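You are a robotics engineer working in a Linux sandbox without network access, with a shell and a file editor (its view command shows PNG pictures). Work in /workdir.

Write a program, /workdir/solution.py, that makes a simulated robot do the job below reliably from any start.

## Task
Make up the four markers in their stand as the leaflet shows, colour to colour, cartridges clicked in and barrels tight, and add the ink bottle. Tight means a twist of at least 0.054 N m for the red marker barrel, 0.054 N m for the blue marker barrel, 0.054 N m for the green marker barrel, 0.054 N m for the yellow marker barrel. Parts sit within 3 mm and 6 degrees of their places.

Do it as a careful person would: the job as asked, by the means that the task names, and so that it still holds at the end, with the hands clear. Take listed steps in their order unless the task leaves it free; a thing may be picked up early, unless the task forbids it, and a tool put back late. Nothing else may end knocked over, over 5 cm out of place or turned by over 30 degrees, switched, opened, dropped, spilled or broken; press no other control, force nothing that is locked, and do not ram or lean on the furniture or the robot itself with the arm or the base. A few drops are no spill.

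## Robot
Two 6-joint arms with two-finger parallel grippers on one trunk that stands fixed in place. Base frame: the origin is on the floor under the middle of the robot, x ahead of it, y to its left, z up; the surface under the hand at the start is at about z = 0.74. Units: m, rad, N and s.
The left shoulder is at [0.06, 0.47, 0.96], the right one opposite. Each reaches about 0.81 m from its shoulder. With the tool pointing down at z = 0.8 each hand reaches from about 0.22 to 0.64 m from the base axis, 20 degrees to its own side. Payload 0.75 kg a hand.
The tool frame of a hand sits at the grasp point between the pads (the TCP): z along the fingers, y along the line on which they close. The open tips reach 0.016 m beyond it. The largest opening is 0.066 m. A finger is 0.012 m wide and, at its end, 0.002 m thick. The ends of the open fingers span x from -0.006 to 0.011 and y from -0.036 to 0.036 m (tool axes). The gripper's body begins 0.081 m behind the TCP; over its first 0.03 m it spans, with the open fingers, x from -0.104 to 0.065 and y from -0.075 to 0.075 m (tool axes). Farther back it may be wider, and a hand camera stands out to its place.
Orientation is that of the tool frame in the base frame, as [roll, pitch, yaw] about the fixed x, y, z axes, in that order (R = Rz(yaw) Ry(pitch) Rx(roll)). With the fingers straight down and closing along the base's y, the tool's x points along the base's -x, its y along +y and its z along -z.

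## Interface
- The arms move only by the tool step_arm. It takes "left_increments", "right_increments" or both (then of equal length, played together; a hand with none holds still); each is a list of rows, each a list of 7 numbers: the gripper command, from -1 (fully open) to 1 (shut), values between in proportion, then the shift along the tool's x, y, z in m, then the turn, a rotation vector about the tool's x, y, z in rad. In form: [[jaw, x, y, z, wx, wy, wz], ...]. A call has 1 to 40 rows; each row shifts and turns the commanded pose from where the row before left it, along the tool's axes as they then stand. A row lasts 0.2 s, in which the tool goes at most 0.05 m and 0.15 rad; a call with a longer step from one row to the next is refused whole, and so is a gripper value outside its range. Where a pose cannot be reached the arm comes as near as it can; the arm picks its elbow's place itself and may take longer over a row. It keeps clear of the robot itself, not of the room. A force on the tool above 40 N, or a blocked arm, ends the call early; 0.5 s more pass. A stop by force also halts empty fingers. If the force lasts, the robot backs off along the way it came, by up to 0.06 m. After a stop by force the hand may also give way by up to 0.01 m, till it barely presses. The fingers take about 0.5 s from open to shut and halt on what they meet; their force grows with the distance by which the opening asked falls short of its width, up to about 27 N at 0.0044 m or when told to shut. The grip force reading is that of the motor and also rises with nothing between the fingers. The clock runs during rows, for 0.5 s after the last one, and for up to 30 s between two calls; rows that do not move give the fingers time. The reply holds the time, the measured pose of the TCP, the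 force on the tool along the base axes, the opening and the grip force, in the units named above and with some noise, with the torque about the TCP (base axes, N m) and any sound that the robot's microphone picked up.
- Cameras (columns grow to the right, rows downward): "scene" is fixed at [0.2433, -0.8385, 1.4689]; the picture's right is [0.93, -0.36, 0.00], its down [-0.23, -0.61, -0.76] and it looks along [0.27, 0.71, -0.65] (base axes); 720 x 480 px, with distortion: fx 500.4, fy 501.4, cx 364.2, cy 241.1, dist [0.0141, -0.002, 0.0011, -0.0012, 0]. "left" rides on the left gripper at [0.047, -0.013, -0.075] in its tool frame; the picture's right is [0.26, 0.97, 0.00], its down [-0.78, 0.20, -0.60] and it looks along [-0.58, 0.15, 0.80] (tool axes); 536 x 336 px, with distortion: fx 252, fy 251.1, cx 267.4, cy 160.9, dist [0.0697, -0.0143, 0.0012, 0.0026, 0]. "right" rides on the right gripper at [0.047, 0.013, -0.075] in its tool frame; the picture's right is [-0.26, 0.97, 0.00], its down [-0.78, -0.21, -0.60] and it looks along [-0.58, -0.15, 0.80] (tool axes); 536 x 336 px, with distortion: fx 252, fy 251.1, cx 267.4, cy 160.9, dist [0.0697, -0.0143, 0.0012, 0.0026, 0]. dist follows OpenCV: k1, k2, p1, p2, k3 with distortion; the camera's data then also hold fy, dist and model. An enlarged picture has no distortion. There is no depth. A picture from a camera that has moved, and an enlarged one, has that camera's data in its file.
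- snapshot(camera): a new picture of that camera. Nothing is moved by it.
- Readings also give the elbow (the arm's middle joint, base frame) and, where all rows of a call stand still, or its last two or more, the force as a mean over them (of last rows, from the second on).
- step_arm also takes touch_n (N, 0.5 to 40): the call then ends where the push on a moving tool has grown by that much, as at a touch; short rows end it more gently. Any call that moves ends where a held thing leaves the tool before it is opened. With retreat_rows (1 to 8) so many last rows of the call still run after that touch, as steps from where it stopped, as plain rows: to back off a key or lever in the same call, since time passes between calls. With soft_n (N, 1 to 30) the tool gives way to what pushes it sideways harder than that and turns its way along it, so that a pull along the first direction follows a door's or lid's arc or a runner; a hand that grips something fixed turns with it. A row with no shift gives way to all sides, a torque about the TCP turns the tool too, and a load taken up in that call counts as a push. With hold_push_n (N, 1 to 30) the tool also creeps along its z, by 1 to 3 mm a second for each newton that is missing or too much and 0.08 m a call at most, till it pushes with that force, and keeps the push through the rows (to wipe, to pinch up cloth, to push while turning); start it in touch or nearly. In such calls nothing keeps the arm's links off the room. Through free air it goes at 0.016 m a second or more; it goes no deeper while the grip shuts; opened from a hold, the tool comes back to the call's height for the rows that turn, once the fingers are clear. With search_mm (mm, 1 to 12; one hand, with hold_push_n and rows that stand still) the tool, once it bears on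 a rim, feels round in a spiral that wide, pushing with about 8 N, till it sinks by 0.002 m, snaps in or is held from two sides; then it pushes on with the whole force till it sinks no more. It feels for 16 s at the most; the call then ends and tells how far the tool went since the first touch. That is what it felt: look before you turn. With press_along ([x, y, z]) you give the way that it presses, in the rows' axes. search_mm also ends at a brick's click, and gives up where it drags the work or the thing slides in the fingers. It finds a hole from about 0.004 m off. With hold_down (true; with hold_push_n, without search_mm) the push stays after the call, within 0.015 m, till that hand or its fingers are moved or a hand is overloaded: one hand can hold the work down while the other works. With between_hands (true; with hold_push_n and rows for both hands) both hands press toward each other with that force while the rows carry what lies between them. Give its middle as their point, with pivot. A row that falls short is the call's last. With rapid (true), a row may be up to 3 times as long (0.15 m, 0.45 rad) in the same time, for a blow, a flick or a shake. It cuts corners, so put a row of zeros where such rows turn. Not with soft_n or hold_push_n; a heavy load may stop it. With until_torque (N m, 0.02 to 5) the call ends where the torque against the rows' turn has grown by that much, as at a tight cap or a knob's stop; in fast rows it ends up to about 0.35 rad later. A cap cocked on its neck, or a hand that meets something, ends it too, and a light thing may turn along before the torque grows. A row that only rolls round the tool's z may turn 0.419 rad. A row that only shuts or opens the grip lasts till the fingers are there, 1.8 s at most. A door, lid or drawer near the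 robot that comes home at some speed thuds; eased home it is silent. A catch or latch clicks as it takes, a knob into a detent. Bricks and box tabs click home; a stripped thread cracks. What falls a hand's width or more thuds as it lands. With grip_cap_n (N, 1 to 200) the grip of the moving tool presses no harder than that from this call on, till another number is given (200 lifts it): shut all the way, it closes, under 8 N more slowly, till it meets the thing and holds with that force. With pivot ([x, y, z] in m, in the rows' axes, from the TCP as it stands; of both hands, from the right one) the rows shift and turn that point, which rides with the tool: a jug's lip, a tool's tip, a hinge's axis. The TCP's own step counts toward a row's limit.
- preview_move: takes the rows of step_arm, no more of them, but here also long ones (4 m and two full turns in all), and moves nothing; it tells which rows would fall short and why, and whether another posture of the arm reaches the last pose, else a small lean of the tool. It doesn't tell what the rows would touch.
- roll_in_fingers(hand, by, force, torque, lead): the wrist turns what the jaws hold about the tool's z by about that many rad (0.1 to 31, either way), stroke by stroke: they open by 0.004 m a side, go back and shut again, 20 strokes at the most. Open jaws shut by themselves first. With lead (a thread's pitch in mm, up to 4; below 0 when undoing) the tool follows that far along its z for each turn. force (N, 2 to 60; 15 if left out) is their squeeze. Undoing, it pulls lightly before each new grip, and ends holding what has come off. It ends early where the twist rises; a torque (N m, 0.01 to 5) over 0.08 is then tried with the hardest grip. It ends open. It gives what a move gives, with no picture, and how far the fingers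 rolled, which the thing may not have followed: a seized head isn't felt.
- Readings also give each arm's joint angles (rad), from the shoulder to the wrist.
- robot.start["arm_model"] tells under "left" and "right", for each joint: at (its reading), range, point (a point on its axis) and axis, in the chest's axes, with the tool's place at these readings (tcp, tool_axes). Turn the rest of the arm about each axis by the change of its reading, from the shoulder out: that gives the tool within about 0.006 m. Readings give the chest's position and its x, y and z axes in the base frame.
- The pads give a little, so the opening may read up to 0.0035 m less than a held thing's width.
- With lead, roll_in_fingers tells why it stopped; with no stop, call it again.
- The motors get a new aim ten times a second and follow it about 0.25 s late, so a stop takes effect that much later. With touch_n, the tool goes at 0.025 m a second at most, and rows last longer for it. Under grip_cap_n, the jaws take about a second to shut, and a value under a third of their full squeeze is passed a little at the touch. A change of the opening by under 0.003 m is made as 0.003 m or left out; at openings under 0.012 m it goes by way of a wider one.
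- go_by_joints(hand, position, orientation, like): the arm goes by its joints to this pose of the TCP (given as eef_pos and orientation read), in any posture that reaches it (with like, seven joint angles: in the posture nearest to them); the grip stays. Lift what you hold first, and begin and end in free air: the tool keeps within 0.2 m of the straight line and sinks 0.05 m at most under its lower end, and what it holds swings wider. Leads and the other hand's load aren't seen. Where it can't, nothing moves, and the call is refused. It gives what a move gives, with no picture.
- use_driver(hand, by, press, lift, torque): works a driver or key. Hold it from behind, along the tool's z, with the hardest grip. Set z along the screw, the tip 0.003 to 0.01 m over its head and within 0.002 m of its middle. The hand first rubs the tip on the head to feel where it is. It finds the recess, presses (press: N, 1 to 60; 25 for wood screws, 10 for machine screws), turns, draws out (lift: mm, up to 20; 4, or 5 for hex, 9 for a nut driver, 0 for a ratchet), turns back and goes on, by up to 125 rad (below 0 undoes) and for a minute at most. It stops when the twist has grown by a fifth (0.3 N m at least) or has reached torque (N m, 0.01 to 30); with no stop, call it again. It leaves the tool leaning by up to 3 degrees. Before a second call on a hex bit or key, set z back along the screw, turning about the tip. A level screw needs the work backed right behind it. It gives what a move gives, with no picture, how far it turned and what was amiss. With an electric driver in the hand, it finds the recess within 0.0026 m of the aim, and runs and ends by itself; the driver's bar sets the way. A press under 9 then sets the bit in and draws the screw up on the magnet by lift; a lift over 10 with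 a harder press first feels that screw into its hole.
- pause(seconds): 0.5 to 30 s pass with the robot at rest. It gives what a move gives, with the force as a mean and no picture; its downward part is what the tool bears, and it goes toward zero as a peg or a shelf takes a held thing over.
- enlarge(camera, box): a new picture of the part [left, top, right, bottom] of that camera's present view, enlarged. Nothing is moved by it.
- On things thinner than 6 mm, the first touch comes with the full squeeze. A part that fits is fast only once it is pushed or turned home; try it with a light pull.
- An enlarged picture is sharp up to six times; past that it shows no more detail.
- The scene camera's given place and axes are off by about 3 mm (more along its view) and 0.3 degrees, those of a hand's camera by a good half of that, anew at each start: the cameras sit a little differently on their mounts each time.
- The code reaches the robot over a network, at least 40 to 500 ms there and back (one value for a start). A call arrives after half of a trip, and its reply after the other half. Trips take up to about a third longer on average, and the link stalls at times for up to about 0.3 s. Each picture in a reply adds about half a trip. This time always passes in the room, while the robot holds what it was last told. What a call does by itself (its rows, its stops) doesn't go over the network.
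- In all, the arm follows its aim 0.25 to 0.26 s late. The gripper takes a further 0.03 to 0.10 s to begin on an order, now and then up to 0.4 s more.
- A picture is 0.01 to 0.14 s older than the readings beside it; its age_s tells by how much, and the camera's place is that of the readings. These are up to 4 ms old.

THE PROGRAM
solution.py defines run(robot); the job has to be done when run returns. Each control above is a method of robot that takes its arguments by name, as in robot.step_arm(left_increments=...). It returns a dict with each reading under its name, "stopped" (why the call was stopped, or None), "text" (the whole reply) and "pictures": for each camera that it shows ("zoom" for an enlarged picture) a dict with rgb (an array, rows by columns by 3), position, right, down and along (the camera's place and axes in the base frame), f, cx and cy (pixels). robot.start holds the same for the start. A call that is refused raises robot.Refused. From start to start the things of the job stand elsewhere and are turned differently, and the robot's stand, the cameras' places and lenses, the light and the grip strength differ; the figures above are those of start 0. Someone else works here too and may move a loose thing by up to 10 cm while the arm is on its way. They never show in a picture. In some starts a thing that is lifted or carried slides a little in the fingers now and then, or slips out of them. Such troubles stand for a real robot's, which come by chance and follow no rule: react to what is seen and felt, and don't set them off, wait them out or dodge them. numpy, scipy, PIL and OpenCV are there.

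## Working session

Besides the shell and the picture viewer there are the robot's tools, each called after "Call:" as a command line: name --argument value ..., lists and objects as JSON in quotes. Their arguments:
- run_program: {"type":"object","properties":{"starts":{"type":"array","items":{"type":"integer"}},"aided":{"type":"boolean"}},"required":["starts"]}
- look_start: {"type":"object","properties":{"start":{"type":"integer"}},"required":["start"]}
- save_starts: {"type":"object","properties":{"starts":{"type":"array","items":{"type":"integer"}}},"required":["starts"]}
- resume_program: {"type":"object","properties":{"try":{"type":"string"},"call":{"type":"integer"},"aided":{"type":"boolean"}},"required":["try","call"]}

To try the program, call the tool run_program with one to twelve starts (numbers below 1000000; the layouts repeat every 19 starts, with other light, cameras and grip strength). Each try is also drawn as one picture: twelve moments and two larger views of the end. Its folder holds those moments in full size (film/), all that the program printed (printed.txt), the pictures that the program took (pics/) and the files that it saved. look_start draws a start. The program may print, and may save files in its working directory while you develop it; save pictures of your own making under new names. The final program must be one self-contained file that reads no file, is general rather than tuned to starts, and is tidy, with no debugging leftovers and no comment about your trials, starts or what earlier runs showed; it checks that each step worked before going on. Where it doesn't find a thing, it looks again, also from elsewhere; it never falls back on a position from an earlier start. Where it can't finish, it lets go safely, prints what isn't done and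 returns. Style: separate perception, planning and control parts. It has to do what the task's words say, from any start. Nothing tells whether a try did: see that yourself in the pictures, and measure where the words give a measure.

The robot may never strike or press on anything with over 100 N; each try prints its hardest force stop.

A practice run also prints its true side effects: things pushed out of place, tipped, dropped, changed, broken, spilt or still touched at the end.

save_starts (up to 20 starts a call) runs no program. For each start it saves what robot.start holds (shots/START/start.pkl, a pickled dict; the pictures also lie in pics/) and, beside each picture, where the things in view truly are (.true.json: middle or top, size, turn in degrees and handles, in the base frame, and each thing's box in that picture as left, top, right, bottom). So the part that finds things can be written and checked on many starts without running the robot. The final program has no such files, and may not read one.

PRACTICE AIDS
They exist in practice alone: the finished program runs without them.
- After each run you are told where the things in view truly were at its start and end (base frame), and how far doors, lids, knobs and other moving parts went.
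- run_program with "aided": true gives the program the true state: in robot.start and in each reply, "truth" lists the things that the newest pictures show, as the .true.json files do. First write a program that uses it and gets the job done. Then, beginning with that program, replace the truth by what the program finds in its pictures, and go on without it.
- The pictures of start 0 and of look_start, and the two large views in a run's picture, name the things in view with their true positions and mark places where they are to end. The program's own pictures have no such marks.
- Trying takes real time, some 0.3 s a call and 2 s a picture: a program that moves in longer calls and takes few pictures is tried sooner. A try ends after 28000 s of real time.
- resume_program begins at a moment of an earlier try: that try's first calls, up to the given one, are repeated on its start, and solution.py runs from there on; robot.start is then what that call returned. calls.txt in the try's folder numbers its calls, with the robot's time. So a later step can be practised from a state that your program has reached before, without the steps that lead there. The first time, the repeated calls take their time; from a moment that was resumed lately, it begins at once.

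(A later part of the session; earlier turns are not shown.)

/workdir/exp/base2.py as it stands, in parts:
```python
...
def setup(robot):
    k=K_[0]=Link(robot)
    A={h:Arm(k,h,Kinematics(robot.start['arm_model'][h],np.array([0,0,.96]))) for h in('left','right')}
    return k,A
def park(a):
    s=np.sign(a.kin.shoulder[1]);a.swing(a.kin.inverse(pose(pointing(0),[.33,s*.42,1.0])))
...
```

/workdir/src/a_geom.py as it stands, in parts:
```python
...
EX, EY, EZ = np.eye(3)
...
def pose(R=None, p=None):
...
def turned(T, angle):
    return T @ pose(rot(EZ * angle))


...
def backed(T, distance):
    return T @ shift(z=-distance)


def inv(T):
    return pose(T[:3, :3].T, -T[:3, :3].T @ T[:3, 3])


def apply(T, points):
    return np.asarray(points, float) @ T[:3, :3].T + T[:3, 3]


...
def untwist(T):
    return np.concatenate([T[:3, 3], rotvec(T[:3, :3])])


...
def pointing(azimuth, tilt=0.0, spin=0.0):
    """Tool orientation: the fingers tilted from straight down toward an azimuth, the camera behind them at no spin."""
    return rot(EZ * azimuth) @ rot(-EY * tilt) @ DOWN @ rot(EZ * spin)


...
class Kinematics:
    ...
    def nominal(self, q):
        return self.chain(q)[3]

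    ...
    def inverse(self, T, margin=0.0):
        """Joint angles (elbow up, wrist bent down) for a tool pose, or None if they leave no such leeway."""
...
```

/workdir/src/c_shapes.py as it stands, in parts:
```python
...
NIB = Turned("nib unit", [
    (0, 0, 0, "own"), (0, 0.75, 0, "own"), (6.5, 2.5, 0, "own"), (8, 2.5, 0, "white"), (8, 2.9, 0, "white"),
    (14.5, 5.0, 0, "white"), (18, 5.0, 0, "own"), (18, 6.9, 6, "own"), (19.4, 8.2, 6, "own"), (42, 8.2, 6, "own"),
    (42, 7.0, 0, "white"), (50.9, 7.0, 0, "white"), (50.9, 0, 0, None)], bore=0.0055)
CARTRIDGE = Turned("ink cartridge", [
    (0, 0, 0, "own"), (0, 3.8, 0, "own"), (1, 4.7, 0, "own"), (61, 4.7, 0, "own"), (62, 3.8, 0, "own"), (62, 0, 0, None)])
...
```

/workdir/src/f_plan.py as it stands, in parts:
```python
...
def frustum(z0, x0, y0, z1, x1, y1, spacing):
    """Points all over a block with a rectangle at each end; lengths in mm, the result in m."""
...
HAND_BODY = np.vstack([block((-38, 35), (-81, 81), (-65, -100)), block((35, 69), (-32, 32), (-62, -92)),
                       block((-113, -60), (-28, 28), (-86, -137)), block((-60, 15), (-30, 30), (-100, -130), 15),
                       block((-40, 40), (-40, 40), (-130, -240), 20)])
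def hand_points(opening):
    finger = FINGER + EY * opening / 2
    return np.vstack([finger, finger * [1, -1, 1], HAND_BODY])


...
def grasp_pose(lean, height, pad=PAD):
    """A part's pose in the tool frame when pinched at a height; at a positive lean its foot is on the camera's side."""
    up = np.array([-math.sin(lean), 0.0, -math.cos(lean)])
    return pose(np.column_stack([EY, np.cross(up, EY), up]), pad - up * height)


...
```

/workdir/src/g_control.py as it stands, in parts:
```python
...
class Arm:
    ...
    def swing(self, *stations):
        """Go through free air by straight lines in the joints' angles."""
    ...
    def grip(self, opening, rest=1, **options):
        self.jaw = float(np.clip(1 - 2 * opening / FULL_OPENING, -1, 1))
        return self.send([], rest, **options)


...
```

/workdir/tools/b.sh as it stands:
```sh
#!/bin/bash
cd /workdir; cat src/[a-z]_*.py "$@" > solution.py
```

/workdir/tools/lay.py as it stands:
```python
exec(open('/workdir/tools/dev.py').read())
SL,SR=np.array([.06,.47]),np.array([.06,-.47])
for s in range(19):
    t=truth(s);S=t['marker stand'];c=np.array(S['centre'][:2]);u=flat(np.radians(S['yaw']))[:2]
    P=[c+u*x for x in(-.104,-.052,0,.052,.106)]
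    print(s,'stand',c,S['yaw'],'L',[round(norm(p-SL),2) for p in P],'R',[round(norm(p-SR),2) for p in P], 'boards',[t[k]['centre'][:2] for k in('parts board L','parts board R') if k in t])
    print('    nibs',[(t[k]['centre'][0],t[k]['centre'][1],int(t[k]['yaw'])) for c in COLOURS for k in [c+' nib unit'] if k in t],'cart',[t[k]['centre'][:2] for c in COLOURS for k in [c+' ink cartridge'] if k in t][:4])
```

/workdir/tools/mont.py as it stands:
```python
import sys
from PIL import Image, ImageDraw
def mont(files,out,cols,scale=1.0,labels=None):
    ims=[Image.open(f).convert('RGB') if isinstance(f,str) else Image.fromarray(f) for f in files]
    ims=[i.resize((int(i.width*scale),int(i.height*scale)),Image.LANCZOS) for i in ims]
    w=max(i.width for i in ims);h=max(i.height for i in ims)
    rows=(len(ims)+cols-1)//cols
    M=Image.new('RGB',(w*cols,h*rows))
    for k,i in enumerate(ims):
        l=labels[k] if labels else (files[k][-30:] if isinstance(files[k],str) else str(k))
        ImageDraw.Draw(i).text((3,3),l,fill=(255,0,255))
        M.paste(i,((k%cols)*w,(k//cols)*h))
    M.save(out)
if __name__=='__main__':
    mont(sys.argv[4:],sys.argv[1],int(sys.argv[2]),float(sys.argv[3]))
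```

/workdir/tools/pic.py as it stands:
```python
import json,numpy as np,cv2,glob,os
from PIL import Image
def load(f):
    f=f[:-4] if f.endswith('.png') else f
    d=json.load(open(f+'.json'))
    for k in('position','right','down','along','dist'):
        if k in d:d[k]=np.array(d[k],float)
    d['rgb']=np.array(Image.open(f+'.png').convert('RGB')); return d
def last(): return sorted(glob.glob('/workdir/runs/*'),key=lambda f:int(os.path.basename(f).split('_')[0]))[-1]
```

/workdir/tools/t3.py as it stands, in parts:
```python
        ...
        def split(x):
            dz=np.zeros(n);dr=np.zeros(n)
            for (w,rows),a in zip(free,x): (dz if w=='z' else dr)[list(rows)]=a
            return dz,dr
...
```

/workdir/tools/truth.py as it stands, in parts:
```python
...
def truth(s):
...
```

View /workdir/start0/pics/000_scene.png

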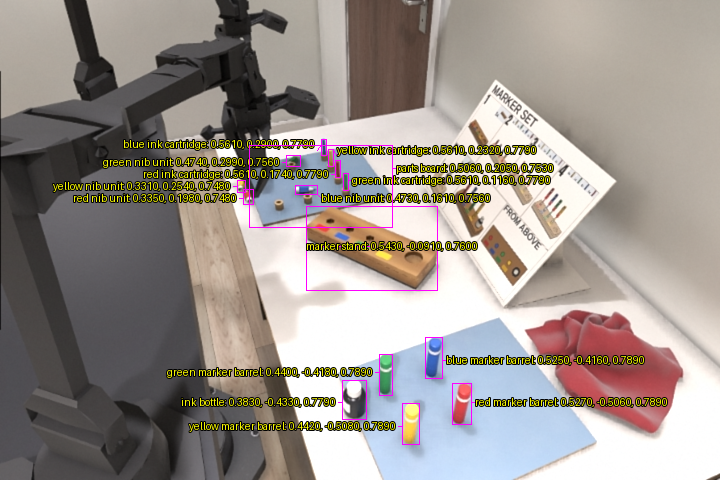

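```bash
cd /workdir; python tools/lay.py; cat tools/truth.py; ls shots | head -50; ls runs | tail -8; ls v
```

```text
0 stand [ 0.543 -0.091] -55.0 L [0.64, 0.69, 0.74, 0.79, 0.85] R [0.63, 0.62, 0.61, 0.61, 0.62] boards [[0.506, 0.205]]
    nibs [(0.335, 0.198, 1), (0.473, 0.161, -107), (0.474, 0.299, 130), (0.331, 0.254, -17)] cart [[0.561, 0.174], [0.561, 0.29], [0.561, 0.116], [0.561, 0.232]]
1 stand [0.489 0.055] 7.0 L [0.54, 0.57, 0.6, 0.63, 0.67] R [0.61, 0.64, 0.68, 0.72, 0.76] boards [[0.506, 0.355], [0.507, -0.322]]
    nibs [(0.412, 0.44, 45), (0.325, 0.358, 106), (0.452, 0.365, -179), (0.374, 0.369, -7)] cart [[0.561, 0.324], [0.561, 0.44], [0.561, 0.266], [0.561, 0.382]]
2 stand [0.412 0.002] -51.0 L [0.48, 0.53, 0.59, 0.64, 0.69] R [0.62, 0.6, 0.59, 0.58, 0.57] boards [[0.405, 0.296], [0.432, -0.348]]
    nibs [(0.398, 0.31, 87), (0.345, 0.276, -128), (0.281, 0.271, -118), (0.39, 0.265, 153)] cart [[0.459, 0.263], [0.462, 0.379], [0.457, 0.205], [0.46, 0.321]]
3 stand [ 0.475 -0.081] 23.0 L [0.67, 0.68, 0.69, 0.7, 0.72] R [0.47, 0.52, 0.57, 0.62, 0.67] boards [[0.456, 0.305], [0.469, -0.356]]
    nibs [(0.444, 0.258, -108), (0.322, 0.278, -125), (0.308, 0.227, 117), (0.366, 0.273, 64)] cart [[0.511, 0.274], [0.511, 0.39], [0.511, 0.216], [0.511, 0.332]]
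4 stand [ 0.481 -0.139] 172.0 L [0.81, 0.78, 0.74, 0.71, 0.67] R [0.61, 0.57, 0.54, 0.5, 0.47] boards [[0.457, 0.205], [0.469, -0.44]]
    nibs [(0.334, 0.166, 162), (0.376, 0.27, -18), (0.414, 0.246, -81)] cart [[0.514, 0.179], [0.504, 0.295], [0.519, 0.122], [0.509, 0.237]]
5 stand [ 0.538 -0.026] -157.0 L [0.73, 0.71, 0.69, 0.67, 0.66] R [0.75, 0.7, 0.65, 0.6, 0.55] boards [[0.509, 0.246], [0.514, -0.377]]
    nibs [(0.438, 0.308, 2), (0.398, 0.2, 106), (0.467, 0.236, -119), (0.392, 0.257, -9)] cart [[0.566, 0.219], [0.558, 0.335], [0.57, 0.161], [0.562, 0.277]]
6 stand [ 0.514 -0.006] 45.0 L [0.67, 0.66, 0.66, 0.66, 0.66] R [0.55, 0.6, 0.65, 0.7, 0.76] boards [[0.506, 0.305], [0.496, -0.312]]
    nibs [(0.432, 0.233, 73), (0.441, 0.377, 157), (0.477, 0.299, -105), (0.406, 0.328, -165)] cart [[0.561, 0.274], [0.561, 0.39], [0.561, 0.216], [0.561, 0.332]]
7 stand [ 0.471 -0.164] 93.0 L [0.85, 0.8, 0.76, 0.71, 0.67] R [0.46, 0.49, 0.51, 0.54, 0.58] boards [[0.507, 0.149], [0.497, -0.512]]
    nibs [(0.358, 0.22, -113), (0.432, 0.058, 22), (0.354, 0.087, 150), (0.364, 0.166, 176)] cart [[0.564, 0.122], [0.556, 0.238], [0.569, 0.064], [0.56, 0.18]]
8 stand [ 0.477 -0.058] -62.0 L [0.57, 0.62, 0.67, 0.72, 0.78] R [0.62, 0.6, 0.59, 0.57, 0.57] boards [[0.456, 0.255]]
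    nibs [(0.439, 0.285, -103), (0.444, 0.228, -13), (0.33, 0.274, 41), (0.344, 0.231, -57)] cart [[0.511, 0.224], [0.511, 0.34], [0.511, 0.166], [0.511, 0.282]]
9 stand [ 0.456 -0.075] -28.0 L [0.58, 0.63, 0.67, 0.72, 0.77] R [0.54, 0.55, 0.56, 0.58, 0.6] boards [[0.455, 0.257], [0.452, -0.415]]
    nibs [(0.315, 0.264, 87), (0.439, 0.213, -24), (0.436, 0.277, 37), (0.319, 0.223, -176)] cart [[0.511, 0.228], [0.507, 0.344], [0.514, 0.17], [0.509, 0.286]]
10 stand [ 0.405 -0.015] 66.0 L [0.65, 0.62, 0.6, 0.57, 0.55] R [0.47, 0.52, 0.57, 0.62, 0.67] boards [[0.456, 0.286], [0.454, -0.385]]
    nibs [(0.401, 0.368, -37), (0.393, 0.308, -4), (0.356, 0.247, 108), (0.354, 0.305, 102)] cart [[0.511, 0.255], [0.512, 0.371], [0.51, 0.197], [0.511, 0.313]]
11 stand [ 0.55  -0.042] -110.0 L [0.67, 0.69, 0.71, 0.73, 0.76] R [0.74, 0.7, 0.65, 0.61, 0.56] boards [[0.452, 0.253]]
    nibs [(0.371, 0.232, -160), (0.377, 0.322, -16), (0.403, 0.269, 11), (0.322, 0.25, -128)] cart [[0.506, 0.221], [0.508, 0.337], [0.505, 0.163], [0.507, 0.279]]
12 stand [ 0.587 -0.179] 99.0 L [0.93, 0.88, 0.84, 0.79, 0.75] R [0.57, 0.59, 0.6, 0.62, 0.65] boards [[0.455, 0.155], [0.471, -0.503]]
    nibs [(0.338, 0.095, -58), (0.385, 0.093, 179), (0.417, 0.173, 154), (0.262, 0.179, -18)] cart [[0.509, 0.123], [0.513, 0.238], [0.507, 0.065], [0.511, 0.18]]
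13 stand [ 0.517 -0.082] -33.0 L [0.62, 0.67, 0.72, 0.77, 0.82] R [0.58, 0.59, 0.6, 0.62, 0.64] boards [[0.509, 0.245], [0.519, -0.4]]
    nibs [(0.354, 0.172, 72), (0.488, 0.294, -79), (0.362, 0.26, -66)] cart [[0.562, 0.211], [0.569, 0.326], [0.566, 0.268]]
14 stand [0.453 0.041] -16.0 L [0.5, 0.54, 0.58, 0.63, 0.67] R [0.61, 0.63, 0.64, 0.67, 0.69] boards [[0.406, 0.341], [0.418, -0.32]]
    nibs [(0.358, 0.374, -39), (0.321, 0.383, 95), (0.264, 0.354, -171), (0.297, 0.304, 53)] cart [[0.464, 0.318], [0.449, 0.433], [0.472, 0.26], [0.457, 0.375]]
15 stand [ 0.557 -0.127] -95.0 L [0.71, 0.74, 0.78, 0.81, 0.86] R [0.67, 0.64, 0.6, 0.57, 0.54] boards [[0.454, 0.21], [0.475, -0.473]]
    nibs [(0.303, 0.233, -54), (0.447, 0.233, -56), (0.287, 0.192, 59), (0.349, 0.243, 178)] cart [[0.508, 0.176], [0.513, 0.292], [0.506, 0.118], [0.51, 0.234]]
16 stand [ 0.519 -0.049] 80.0 L [0.76, 0.73, 0.69, 0.66, 0.63] R [0.54, 0.58, 0.62, 0.66, 0.71] boards [[0.455, 0.255], [0.458, -0.364]]
    nibs [(0.419, 0.193, -88), (0.393, 0.28, 140), (0.28, 0.231, -16), (0.343, 0.23, -45)] cart [[0.511, 0.225], [0.508, 0.341], [0.512, 0.167], [0.51, 0.283]]
17 stand [0.506 0.02 ] 2.0 L [0.57, 0.6, 0.63, 0.67, 0.71] R [0.59, 0.63, 0.66, 0.7, 0.74] boards [[0.509, 0.349], [0.521, -0.276]]
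    nibs [(0.426, 0.266, -164), (0.434, 0.327, -118), (0.357, 0.445, -47), (0.503, 0.389, -37)] cart [[0.564, 0.318], [0.565, 0.434], [0.563, 0.26], [0.564, 0.376]]
18 stand [ 0.514 -0.019] 73.0 L [0.73, 0.69, 0.67, 0.64, 0.62] R [0.55, 0.59, 0.64, 0.69, 0.74] boards [[0.409, 0.291], [0.399, -0.354]]
    nibs [(0.339, 0.241, -110), (0.39, 0.371, 65), (0.337, 0.277, 33), (0.335, 0.347, 28)] cart [[0.464, 0.259], [0.465, 0.375], [0.463, 0.201], [0.464, 0.317]]
import json,numpy as np
def truth(s):
    d={}
    for c in ['scene','left','right']:
        for t in json.load(open(f'/workdir/shots/{s}/pics/000_{c}.true.json'))['things']:
            n=t['name']
            if n=='parts board': n+=' L' if t['centre'][1]>0 else ' R'
            d[n]=t
    return d
0
1
10
11
12
13
14
15
16
17
18
2
3
4
5
6
7
8
9
015_start12
015_start7
016_start10
017_start10
018_start10
019_start10
020_start10
021_start10
005_start14.pkl
005_start7.pkl
a.png
b.png
c.png
```

```bash
cd /workdir; python - <<'E'
exec(open('tools/dev.py').read())
for s in range(19):
    t=truth(s)
    print(s,[(k.split()[0][0]+k.split()[1][0],int(v['tilt'])) for k,v in t.items() if 'nib' in k or 'cartr' in k or 'barrel' in k or 'bottle' in k], [k for k in t if not any(w in k for w in('nib','cartr','barrel','bottle','stand','board'))])
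print(truth(10)['red nib unit'],truth(10)['marker stand'])
E
tail -30 runs/021*/printed.txt | cut -c1-250; tail -20 runs/020*/printed.txt | cut -c1-250
```

```text
0 [('rn', 90), ('bn', 90), ('gn', 90), ('yn', 90), ('ib', 0), ('ri', 0), ('rm', 0), ('bi', 0), ('bm', 0), ('gi', 0), ('gm', 0), ('yi', 0), ('ym', 0)] []
1 [('rn', 90), ('bn', 78), ('gn', 90), ('yn', 90), ('ib', 0), ('ri', 0), ('rm', 0), ('bi', 0), ('bm', 0), ('gi', 0), ('gm', 0), ('yi', 0), ('ym', 0)] []
2 [('rn', 90), ('bn', 90), ('gn', 90), ('yn', 90), ('ib', 0), ('ri', 0), ('rm', 0), ('bi', 0), ('bm', 0), ('gi', 0), ('gm', 0), ('yi', 0), ('ym', 0)] []
3 [('rn', 90), ('bn', 90), ('gn', 90), ('yn', 90), ('ib', 0), ('ri', 0), ('rm', 0), ('bi', 0), ('bm', 0), ('gi', 0), ('gm', 0), ('yi', 0), ('ym', 0)] []
4 [('rn', 90), ('bn', 90), ('gn', 90), ('ib', 0), ('ri', 0), ('rm', 0), ('bi', 0), ('bm', 0), ('gi', 0), ('gm', 0), ('yi', 0), ('ym', 0)] []
5 [('rn', 90), ('bn', 90), ('gn', 90), ('yn', 90), ('ib', 0), ('ri', 0), ('rm', 0), ('bi', 0), ('bm', 0), ('gi', 0), ('gm', 0), ('yi', 0), ('ym', 0)] []
6 [('rn', 90), ('bn', 90), ('gn', 90), ('yn', 90), ('ib', 0), ('ri', 0), ('rm', 0), ('bi', 0), ('bm', 0), ('gi', 0), ('gm', 0), ('yi', 0), ('ym', 0)] []
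7 [('rn', 90), ('bn', 90), ('gn', 90), ('yn', 90), ('ib', 0), ('ri', 0), ('rm', 0), ('bi', 0), ('bm', 0), ('gi', 0), ('gm', 0), ('yi', 0), ('ym', 0)] []
8 [('rn', 90), ('bn', 90), ('gn', 90), ('yn', 90), ('ib', 0), ('ri', 0), ('rm', 0), ('bi', 0), ('bm', 0), ('gi', 0), ('gm', 0), ('yi', 0), ('ym', 0)] []
9 [('rn', 90), ('bn', 90), ('gn', 90), ('yn', 90), ('ri', 0), ('rm', 0), ('bi', 0), ('bm', 0), ('gi', 0), ('gm', 0), ('yi', 0), ('ym', 0)] []
10 [('rn', 90), ('bn', 90), ('gn', 90), ('yn', 90), ('ib', 0), ('ri', 0), ('rm', 0), ('bi', 0), ('bm', 0), ('gi', 0), ('gm', 0), ('yi', 0), ('ym', 0)] []
11 [('rn', 90), ('bn', 90), ('gn', 90), ('yn', 90), ('ib', 0), ('ri', 0), ('rm', 0), ('bi', 0), ('bm', 0), ('gi', 0), ('gm', 0), ('yi', 0), ('ym', 0)] []
12 [('rn', 90), ('bn', 90), ('gn', 90), ('yn', 90), ('ib', 0), ('ri', 0), ('rm', 0), ('bi', 0), ('bm', 0), ('gi', 0), ('gm', 0), ('yi', 0), ('ym', 0)] []
13 [('bn', 90), ('gn', 90), ('yn', 90), ('ib', 0), ('ri', 0), ('rm', 0), ('bi', 0), ('bm', 0), ('gm', 0), ('yi', 0), ('ym', 0)] []
14 [('rn', 90), ('bn', 90), ('gn', 90), ('yn', 90), ('ib', 0), ('ri', 0), ('rm', 0), ('bi', 0), ('bm', 0), ('gi', 0), ('gm', 0), ('yi', 0), ('ym', 0)] []
15 [('rn', 90), ('bn', 90), ('gn', 90), ('yn', 90), ('ib', 0), ('ri', 0), ('rm', 0), ('bi', 0), ('bm', 0), ('gi', 0), ('gm', 0), ('yi', 0), ('ym', 0)] []
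16 [('rn', 90), ('bn', 90), ('gn', 90), ('yn', 90), ('ib', 0), ('ri', 0), ('rm', 0), ('bi', 0), ('bm', 0), ('gi', 0), ('gm', 0), ('yi', 0), ('ym', 0)] []
17 [('rn', 90), ('bn', 90), ('gn', 90), ('yn', 90), ('ib', 0), ('ri', 0), ('rm', 0), ('bi', 0), ('bm', 0), ('gi', 0), ('gm', 0), ('yi', 0), ('ym', 0)] []
18 [('rn', 90), ('bn', 90), ('gn', 90), ('yn', 90), ('ib', 0), ('ri', 0), ('rm', 0), ('bi', 0), ('bm', 0), ('gi', 0), ('gm', 0), ('yi', 0), ('ym', 0)] []
{'name': 'red nib unit', 'centre': [0.401, 0.368, 0.756], 'size': [0.019, 0.016, 0.051], 'yaw': -37.0, 'tilt': 90, 'foot_top_z': [0.748, 0.764]} {'name': 'marker stand', 'centre': [0.405, -0.015, 0.76], 'size': [0.276, 0.09, 0.04], 'yaw': 66.0, 'tilt': 0, 'foot_top_z': [0.74, 0.78], 'box': [228, 1, 507, 126]}
[[0.416, 0.352, 0.745], [0.414, 0.201, 0.746], [0.344, 0.202, 0.746], [0.512, 0.312, 0.745], [0.51, 0.254, 0.746], [0.512, 0.37, 0.746], [0.509, 0.195, 0.747], [0.343, 0.353, 0.744]]
[('red', None), ('blue', None), ('green', 3.23), ('yellow', None)]
  inspect 57 v1 ([0.2, 0.2, 0.3, -0.4, 0.2, -0.4], 0.94, 164) ([0.356, 0.247, 0.756], 108.0, 90)
  take 65 [ 0.4 -1.  -0.2] lag [ 0. 12. 11.  2.  9.  1.] F [-0.2, -0.7, 2.6] w 0.0321
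  shut 66 [-1.2 -0.6 -0.2] lag [-0. 11. 11.  2.  2.  2.] F [-2.8, 1.2, 4.4] w 0.0174
  held 68 v2 ([-0.2, -0.6, -1.7, 0.8, 0.2, 0.5], 0.88, 128) ([0.357, 0.246, 0.795], 108.0, 90)
  stand 70 v3 ([0.7, -1.0, 0.1, 0.0, -0.1, 0.3], 0.88, 228) 
  stand 73 v4 ([-0.3, 0.9, 0.4, 0.3, -0.1, 0.0], 0.48, 124) 
  align 75 [-0.4 -0.5 -0.8] lag [ 6. 15. -2. -1. 12. -2.] F [-2.6, 9.2, 4.7] w 0.0156
([-1.3, 0.5, 2.6], 27.0, 1)
  low 77 [ 0.4 -0.3 -1.9] lag [ -2.  13.   2. -10.  -4.   5.] F [-5.4, 8.7, 6.7] w 0.0156
([-0.9, -0.4, -18.4], 27.0, 1)
  down 79 [ 1.1 -1.4  7.1] lag [-1. 26.  1. -7.  5.  6.] F [-4.8, 8.2, 9.3] w 0.0153
([-1.8, -0.8, -18.4], 27.0, 0)
END ([-0.9, -0.4, -18.4], 27.0, 8)
[('red', None), ('blue', None), ('yellow', None)]
Traceback (most recent call last):
  File "solution.py", line 1734, in run
    w,p=max([x for x in W if x[0]],key=lambda x:x[0][0]);L.grip(w[3]);HL.inspect(p,w[2]);w=best_restaging(L.kin,sc,p)
        ~~~^^^^^^^^^^^^^^^^^^^^^^^^^^^^^^^^^^^^^^^^^^^^^
ValueError: max() iterable argument is empty
  inspect 57 v1 ([0.2, 0.1, 0.3, -0.7, 0.0, -0.4], 0.94, 165) ([0.356, 0.247, 0.756], 108.0, 90)
  take 66 [-1.   0.3 -0.3] lag [-3.  9.  9.  3.  5. -1.] F [-2.0, 0.5, 2.1] w 0.0321
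  shut 67 [-2.   0.3 -0.2] lag [-3.  8.  8.  1.  1.  0.] F [-7.6, 2.1, 3.0] w 0.0174
  held 69 v2 ([0.6, -0.3, -1.6, 0.8, 0.1, 59.7], 0.9, 131) ([0.356, 0.247, 0.795], 108.0, 90)
  stand 71 v3 ([0.8, -1.3, 0.1, 0.3, -0.1, 0.4], 0.63, 185) 
  stand 74 v4 ([-0.1, 1.0, 0.1, 0.0, -0.1, -0.4], 0.77, 172) 
  align 79 [-0.5 -0.3 -1.3] lag [  1.  11.   3. -17.   6.  10.] F [-2.3, 9.0, 3.5] w 0.0174
([-0.4, 0.9, 2.6], 1.0, 1)
  stand 81 v5 ([0.2, -0.3, 0.3, -0.0, -0.1, 0.1], 0.41, 129) 
Traceback (most recent call last):
  File "solution.py", line 1678, in run
    HL.align(turn,.033);print(rel(k,p));goal=HL.align(turn,.013);keep(k,'low',L.look());print(rel(k,p))
                                             ~~~~~~~~^^^^^^^^^^^
  File "solution.py", line 1560, in align
    raise Trouble("the stand isn't where it was")
<run_path>.Trouble: the stand isn't where it was
```

```bash
cd /workdir; cat > exp/e16.py <<'E'
def run(robot):
    k,A=setup(robot);L,R=A['left'],A['right']
    import re
    L.grip(.017);R.grip(.03);park(L);park(R)
    P=np.array([.42,0,.93]);first=True
    for tl,tr,sl,sr in((.5,.5,0,0),(.8,.8,0,0),(.8,.8,0,1.57),(1.05,1.05,0,1.57),(1.5,1.5,0,0),(.8,.8,3.0,3.0)):
        TL=pose(pointing(-1.2,tl,sl),P);TR=pose(pointing(1.94,tr,sr),P)
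        TL=pose(pointing(-1.57,tl,sl),P);TR=pose(pointing(1.57,tr,sr),P)
        TL=backed(TL,.025);ql=L.kin.inverse(TL);qr=R.kin.inverse(backed(TR,.14))
        if ql is None or qr is None: print('noik',tl,tr,sl,sr,ql,qr);continue
        R.swing(qr);L.swing(ql)
        T0=R.kin.nominal(R.aim);rows=[]
        for b in np.arange(.13,-.011,-.005):
            T=backed(TR,b);rows.append([R.jaw]+untwist(inv(T0)@T).tolist());T0=T
        r=robot.preview_move(right_increments=rows)
        m=re.search(r'row (\d+)',r['text'])
        tree=cKDTree(apply(L.tool,hand_points(.017)))
        print((tl,tr,sl,sr),r['text'][:300].replace('\n',' | '))
        if m:
            b=.13-.005*(int(m[1])-1);d=tree.query(apply(backed(TR,b),hand_points(.03)))[0];print('   back',round(b,3),'gap',d.min().round(4),hand_points(.03)[d.argmin()])
        park(L)
E
tools/b.sh exp/base2.py exp/e16.py
```

```text
(no output)
```

Call:
run_program --starts '[10]' --aided true

```text
start 10: the program ran to its end; ended at 94 s after 30 calls; force stops 0; side effects: none; picture: runs/022_start10/film.png
truly, at the start (base frame, m): marker stand middle [0.405, -0.015, 0.76], turned 66.0 degrees; red nib unit middle [0.401, 0.368, 0.756], turned -37.0 degrees; blue nib unit middle [0.393, 0.308, 0.756], turned -4.0 degrees; green nib unit middle [0.356, 0.247, 0.756], turned 108.0 degrees; yellow nib unit middle [0.354, 0.305, 0.756], turned 102.0 degrees; ink bottle middle [0.313, -0.446, 0.779], turned -9.0 degrees; red ink cartridge middle [0.511, 0.255, 0.779], turned -90.0 degrees; red marker barrel middle [0.442, -0.407, 0.789], turned -83.0 degrees; blue ink cartridge middle [0.512, 0.371, 0.779], turned -90.0 degrees; blue marker barrel middle [0.43, -0.318, 0.789], turned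 -83.0 degrees; green ink cartridge middle [0.51, 0.197, 0.779], turned -90.0 degrees; green marker barrel middle [0.346, -0.329, 0.789], turned -83.0 degrees; yellow ink cartridge middle [0.511, 0.313, 0.779], turned -90.0 degrees; yellow marker barrel middle [0.358, -0.418, 0.789], turned -83.0 degrees; parts board middle [0.456, 0.286, 0.753], turned -90.0 degrees; parts board middle [0.454, -0.385, 0.752], turned -83.0 degrees
truly, at the end (base frame, m): marker stand middle [0.405, -0.015, 0.76], turned 66.0 degrees; red nib unit middle [0.401, 0.368, 0.756], turned -37.0 degrees; blue nib unit middle [0.393, 0.308, 0.756], turned -4.0 degrees; green nib unit middle [0.356, 0.247, 0.756], turned 108.0 degrees; yellow nib unit middle [0.354, 0.305, 0.756], turned 102.0 degrees; ink bottle middle [0.313, -0.446, 0.779], turned -9.0 degrees; red ink cartridge middle [0.511, 0.255, 0.779], turned -90.0 degrees; red marker barrel middle [0.442, -0.407, 0.789], turned -83.0 degrees; blue ink cartridge middle [0.512, 0.371, 0.779], turned -90.0 degrees; blue marker barrel middle [0.43, -0.318, 0.789], turned -83.0 degrees; green ink cartridge middle [0.51, 0.197, 0.779], turned -90.0 degrees; green marker barrel middle [0.346, -0.329, 0.789], turned -83.0 degrees; yellow ink cartridge middle [0.511, 0.313, 0.779], turned -90.0 degrees; yellow marker barrel middle [0.358, -0.418, 0.789], turned -83.0 degrees; parts board middle [0.456, 0.286, 0.753], turned -90.0 degrees; parts board middle [0.454, -0.385, 0.752], turned -83.0 degrees
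(0.5, 0.5, 0, 0) every row is in reach
(0.8, 0.8, 0, 0) every row is in reach
(0.8, 0.8, 0, 1.57) every row is in reach
(1.05, 1.05, 0, 1.57) every row is in reach
(1.5, 1.5, 0, 0) every row is in reach
(0.8, 0.8, 3.0, 3.0) every row is in reach
```

```bash
cd /workdir; cat > tools/t12.py <<'E'
exec(open('/workdir/tools/dev.py').read())
FINE=np.vstack([frustum(17.4, (-1.7, 8), (0, 2), 0, (-8, 11.6), (0, 9.5), 1.5),frustum(0, (-8, 11.6), (0, 9.5), -25, (-19, 18), (2, 21), 2.5),frustum(-25, (-24, 24), (3, 24), -68, (-30, 32), (6, 31), 5)])
def hp(o):
    f=FINE+EY*o/2;return np.vstack([f,f*[1,-1,1],HAND_BODY])
def table(K,givers,takers,turns,wg):
    o=2*K.radius+.012;P=hp(o);P0=hp(2*K.radius);n=2*len(FINE)
    for lean,h,roll in givers:
        G=turned(grasp_pose(math.radians(lean),h),roll);tree=cKDTree(np.vstack([apply(inv(G),hp(wg)),apply(inv(G),hp(wg+.008))]));res=[]
        for (tl,th),t in itertools.product(takers,turns):
            g=turned(grasp_pose(math.radians(tl),th),t)
            d=np.min([tree.query(apply(inv(g),Q),distance_upper_bound=.06)[0] for Q in(P,P0,P-EZ*.012)],0)
            tips=d[:n][np.tile(FINE[:,2]>-.012,2)].min();rest=min(d[n:].min(),d[:n][np.tile(FINE[:,2]<=-.012,2)].min())
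            res.append((min(tips/.005,rest/.015),tl,th,round(np.degrees(t)),round(tips*1000,1),round(min(rest,.06)*1000)))
        out=[]
        for tl in sorted({r[1] for r in res}): out.append(max(r for r in res if r[1]==tl)[1:])
        print(K.kind,lean,h,round(roll,1),[tuple(float(x) for x in o) for o in out])
if sys.argv[1]=='n':
    table(NIB,[(s*l,.022,r) for l in(75,90,105,120) for s in(1,-1) for r in(0,math.pi/6)],[(l,.038) for l in(0,15,30)],np.arange(6)*math.pi/3+math.pi/6,.0174)
else:
    table(CARTRIDGE,[(l,.03,0) for l in(30,45,60,-30)],[(l,.056) for l in(15,30,45,60)],np.arange(12)*math.pi/6,.0094)
    table(CARTRIDGE,[(l,.056,0) for l in(0,15,30,45,-15,-30)],[(l,.034) for l in(30,45,60)],np.arange(12)*math.pi/6,.0094)
E
python tools/t12.py n; python tools/t12.py c
```

```text
nib unit 75 0.022 0 [(0.0, 0.038, 90.0, 0.9, 2.0), (15.0, 0.038, 330.0, 0.2, 1.0), (30.0, 0.038, 30.0, 0.3, 1.0)]
nib unit 75 0.022 0.5 [(0.0, 0.038, 30.0, 1.0, 5.0), (15.0, 0.038, 30.0, 0.9, 2.0), (30.0, 0.038, 210.0, 2.5, 26.0)]
nib unit -75 0.022 0 [(0.0, 0.038, 270.0, 2.9, 5.0), (15.0, 0.038, 270.0, 2.2, 3.0), (30.0, 0.038, 270.0, 0.6, 3.0)]
nib unit -75 0.022 0.5 [(0.0, 0.038, 30.0, 2.5, 19.0), (15.0, 0.038, 30.0, 3.3, 27.0), (30.0, 0.038, 30.0, 3.8, 35.0)]
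nib unit 90 0.022 0 [(0.0, 0.038, 270.0, 3.6, 18.0), (15.0, 0.038, 270.0, 3.3, 14.0), (30.0, 0.038, 90.0, 2.6, 10.0)]
nib unit 90 0.022 0.5 [(0.0, 0.038, 30.0, 3.3, 29.0), (15.0, 0.038, 210.0, 4.3, 29.0), (30.0, 0.038, 210.0, 4.0, 34.0)]
nib unit -90 0.022 0 [(0.0, 0.038, 270.0, 4.6, 23.0), (15.0, 0.038, 90.0, 4.9, 19.0), (30.0, 0.038, 90.0, 5.1, 14.0)]
nib unit -90 0.022 0.5 [(0.0, 0.038, 30.0, 4.6, 30.0), (15.0, 0.038, 30.0, 5.2, 36.0), (30.0, 0.038, 30.0, 4.1, 34.0)]
nib unit 105 0.022 0 [(0.0, 0.038, 90.0, 5.7, 30.0), (15.0, 0.038, 90.0, 5.9, 26.0), (30.0, 0.038, 90.0, 6.4, 22.0)]
nib unit 105 0.022 0.5 [(0.0, 0.038, 30.0, 5.3, 35.0), (15.0, 0.038, 210.0, 4.8, 36.0), (30.0, 0.038, 210.0, 3.9, 34.0)]
nib unit -105 0.022 0 [(0.0, 0.038, 270.0, 7.3, 34.0), (15.0, 0.038, 270.0, 7.2, 31.0), (30.0, 0.038, 270.0, 7.8, 26.0)]
nib unit -105 0.022 0.5 [(0.0, 0.038, 90.0, 5.9, 34.0), (15.0, 0.038, 270.0, 5.2, 31.0), (30.0, 0.038, 270.0, 5.3, 24.0)]
nib unit 120 0.022 0 [(0.0, 0.038, 90.0, 7.9, 37.0), (15.0, 0.038, 270.0, 7.7, 33.0), (30.0, 0.038, 90.0, 8.3, 29.0)]
nib unit 120 0.022 0.5 [(0.0, 0.038, 270.0, 6.3, 36.0), (15.0, 0.038, 90.0, 5.8, 33.0), (30.0, 0.038, 90.0, 6.3, 29.0)]
nib unit -120 0.022 0 [(0.0, 0.038, 270.0, 8.6, 37.0), (15.0, 0.038, 270.0, 8.4, 33.0), (30.0, 0.038, 270.0, 8.9, 29.0)]
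nib unit -120 0.022 0.5 [(0.0, 0.038, 90.0, 6.2, 36.0), (15.0, 0.038, 90.0, 6.0, 33.0), (30.0, 0.038, 270.0, 6.3, 29.0)]
ink cartridge 30 0.03 0 [(15.0, 0.056, 0.0, 0.2, 0.0), (30.0, 0.056, 0.0, 0.2, 1.0), (45.0, 0.056, 0.0, 0.2, 0.0), (60.0, 0.056, 90.0, 0.2, 0.0)]
ink cartridge 45 0.03 0 [(15.0, 0.056, 180.0, 0.3, 1.0), (30.0, 0.056, 180.0, 0.5, 2.0), (45.0, 0.056, 180.0, 0.2, 4.0), (60.0, 0.056, 180.0, 0.2, 24.0)]
ink cartridge 60 0.03 0 [(15.0, 0.056, 180.0, 4.2, 1.0), (30.0, 0.056, 180.0, 4.6, 6.0), (45.0, 0.056, 180.0, 5.6, 30.0), (60.0, 0.056, 180.0, 5.6, 35.0)]
ink cartridge -30 0.03 0 [(15.0, 0.056, 210.0, 0.1, 0.0), (30.0, 0.056, 330.0, 0.1, 0.0), (45.0, 0.056, 0.0, 0.2, 6.0), (60.0, 0.056, 0.0, 0.3, 18.0)]
ink cartridge 0 0.056 0 [(30.0, 0.034, 180.0, 0.1, 0.0), (45.0, 0.034, 0.0, 0.3, 0.0), (60.0, 0.034, 0.0, 1.7, 3.0)]
ink cartridge 15 0.056 0 [(30.0, 0.034, 90.0, 0.2, 0.0), (45.0, 0.034, 180.0, 0.1, 0.0), (60.0, 0.034, 0.0, 1.9, 2.0)]
ink cartridge 30 0.056 0 [(30.0, 0.034, 180.0, 0.1, 0.0), (45.0, 0.034, 180.0, 0.4, 1.0), (60.0, 0.034, 180.0, 2.5, 3.0)]
ink cartridge 45 0.056 0 [(30.0, 0.034, 180.0, 0.2, 1.0), (45.0, 0.034, 180.0, 0.1, 1.0), (60.0, 0.034, 180.0, 3.1, 10.0)]
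ink cartridge -15 0.056 0 [(30.0, 0.034, 0.0, 0.2, 0.0), (45.0, 0.034, 0.0, 0.1, 2.0), (60.0, 0.034, 0.0, 1.6, 1.0)]
ink cartridge -30 0.056 0 [(30.0, 0.034, 0.0, 0.1, 0.0), (45.0, 0.034, 0.0, 0.4, 3.0), (60.0, 0.034, 0.0, 2.3, 10.0)]
```

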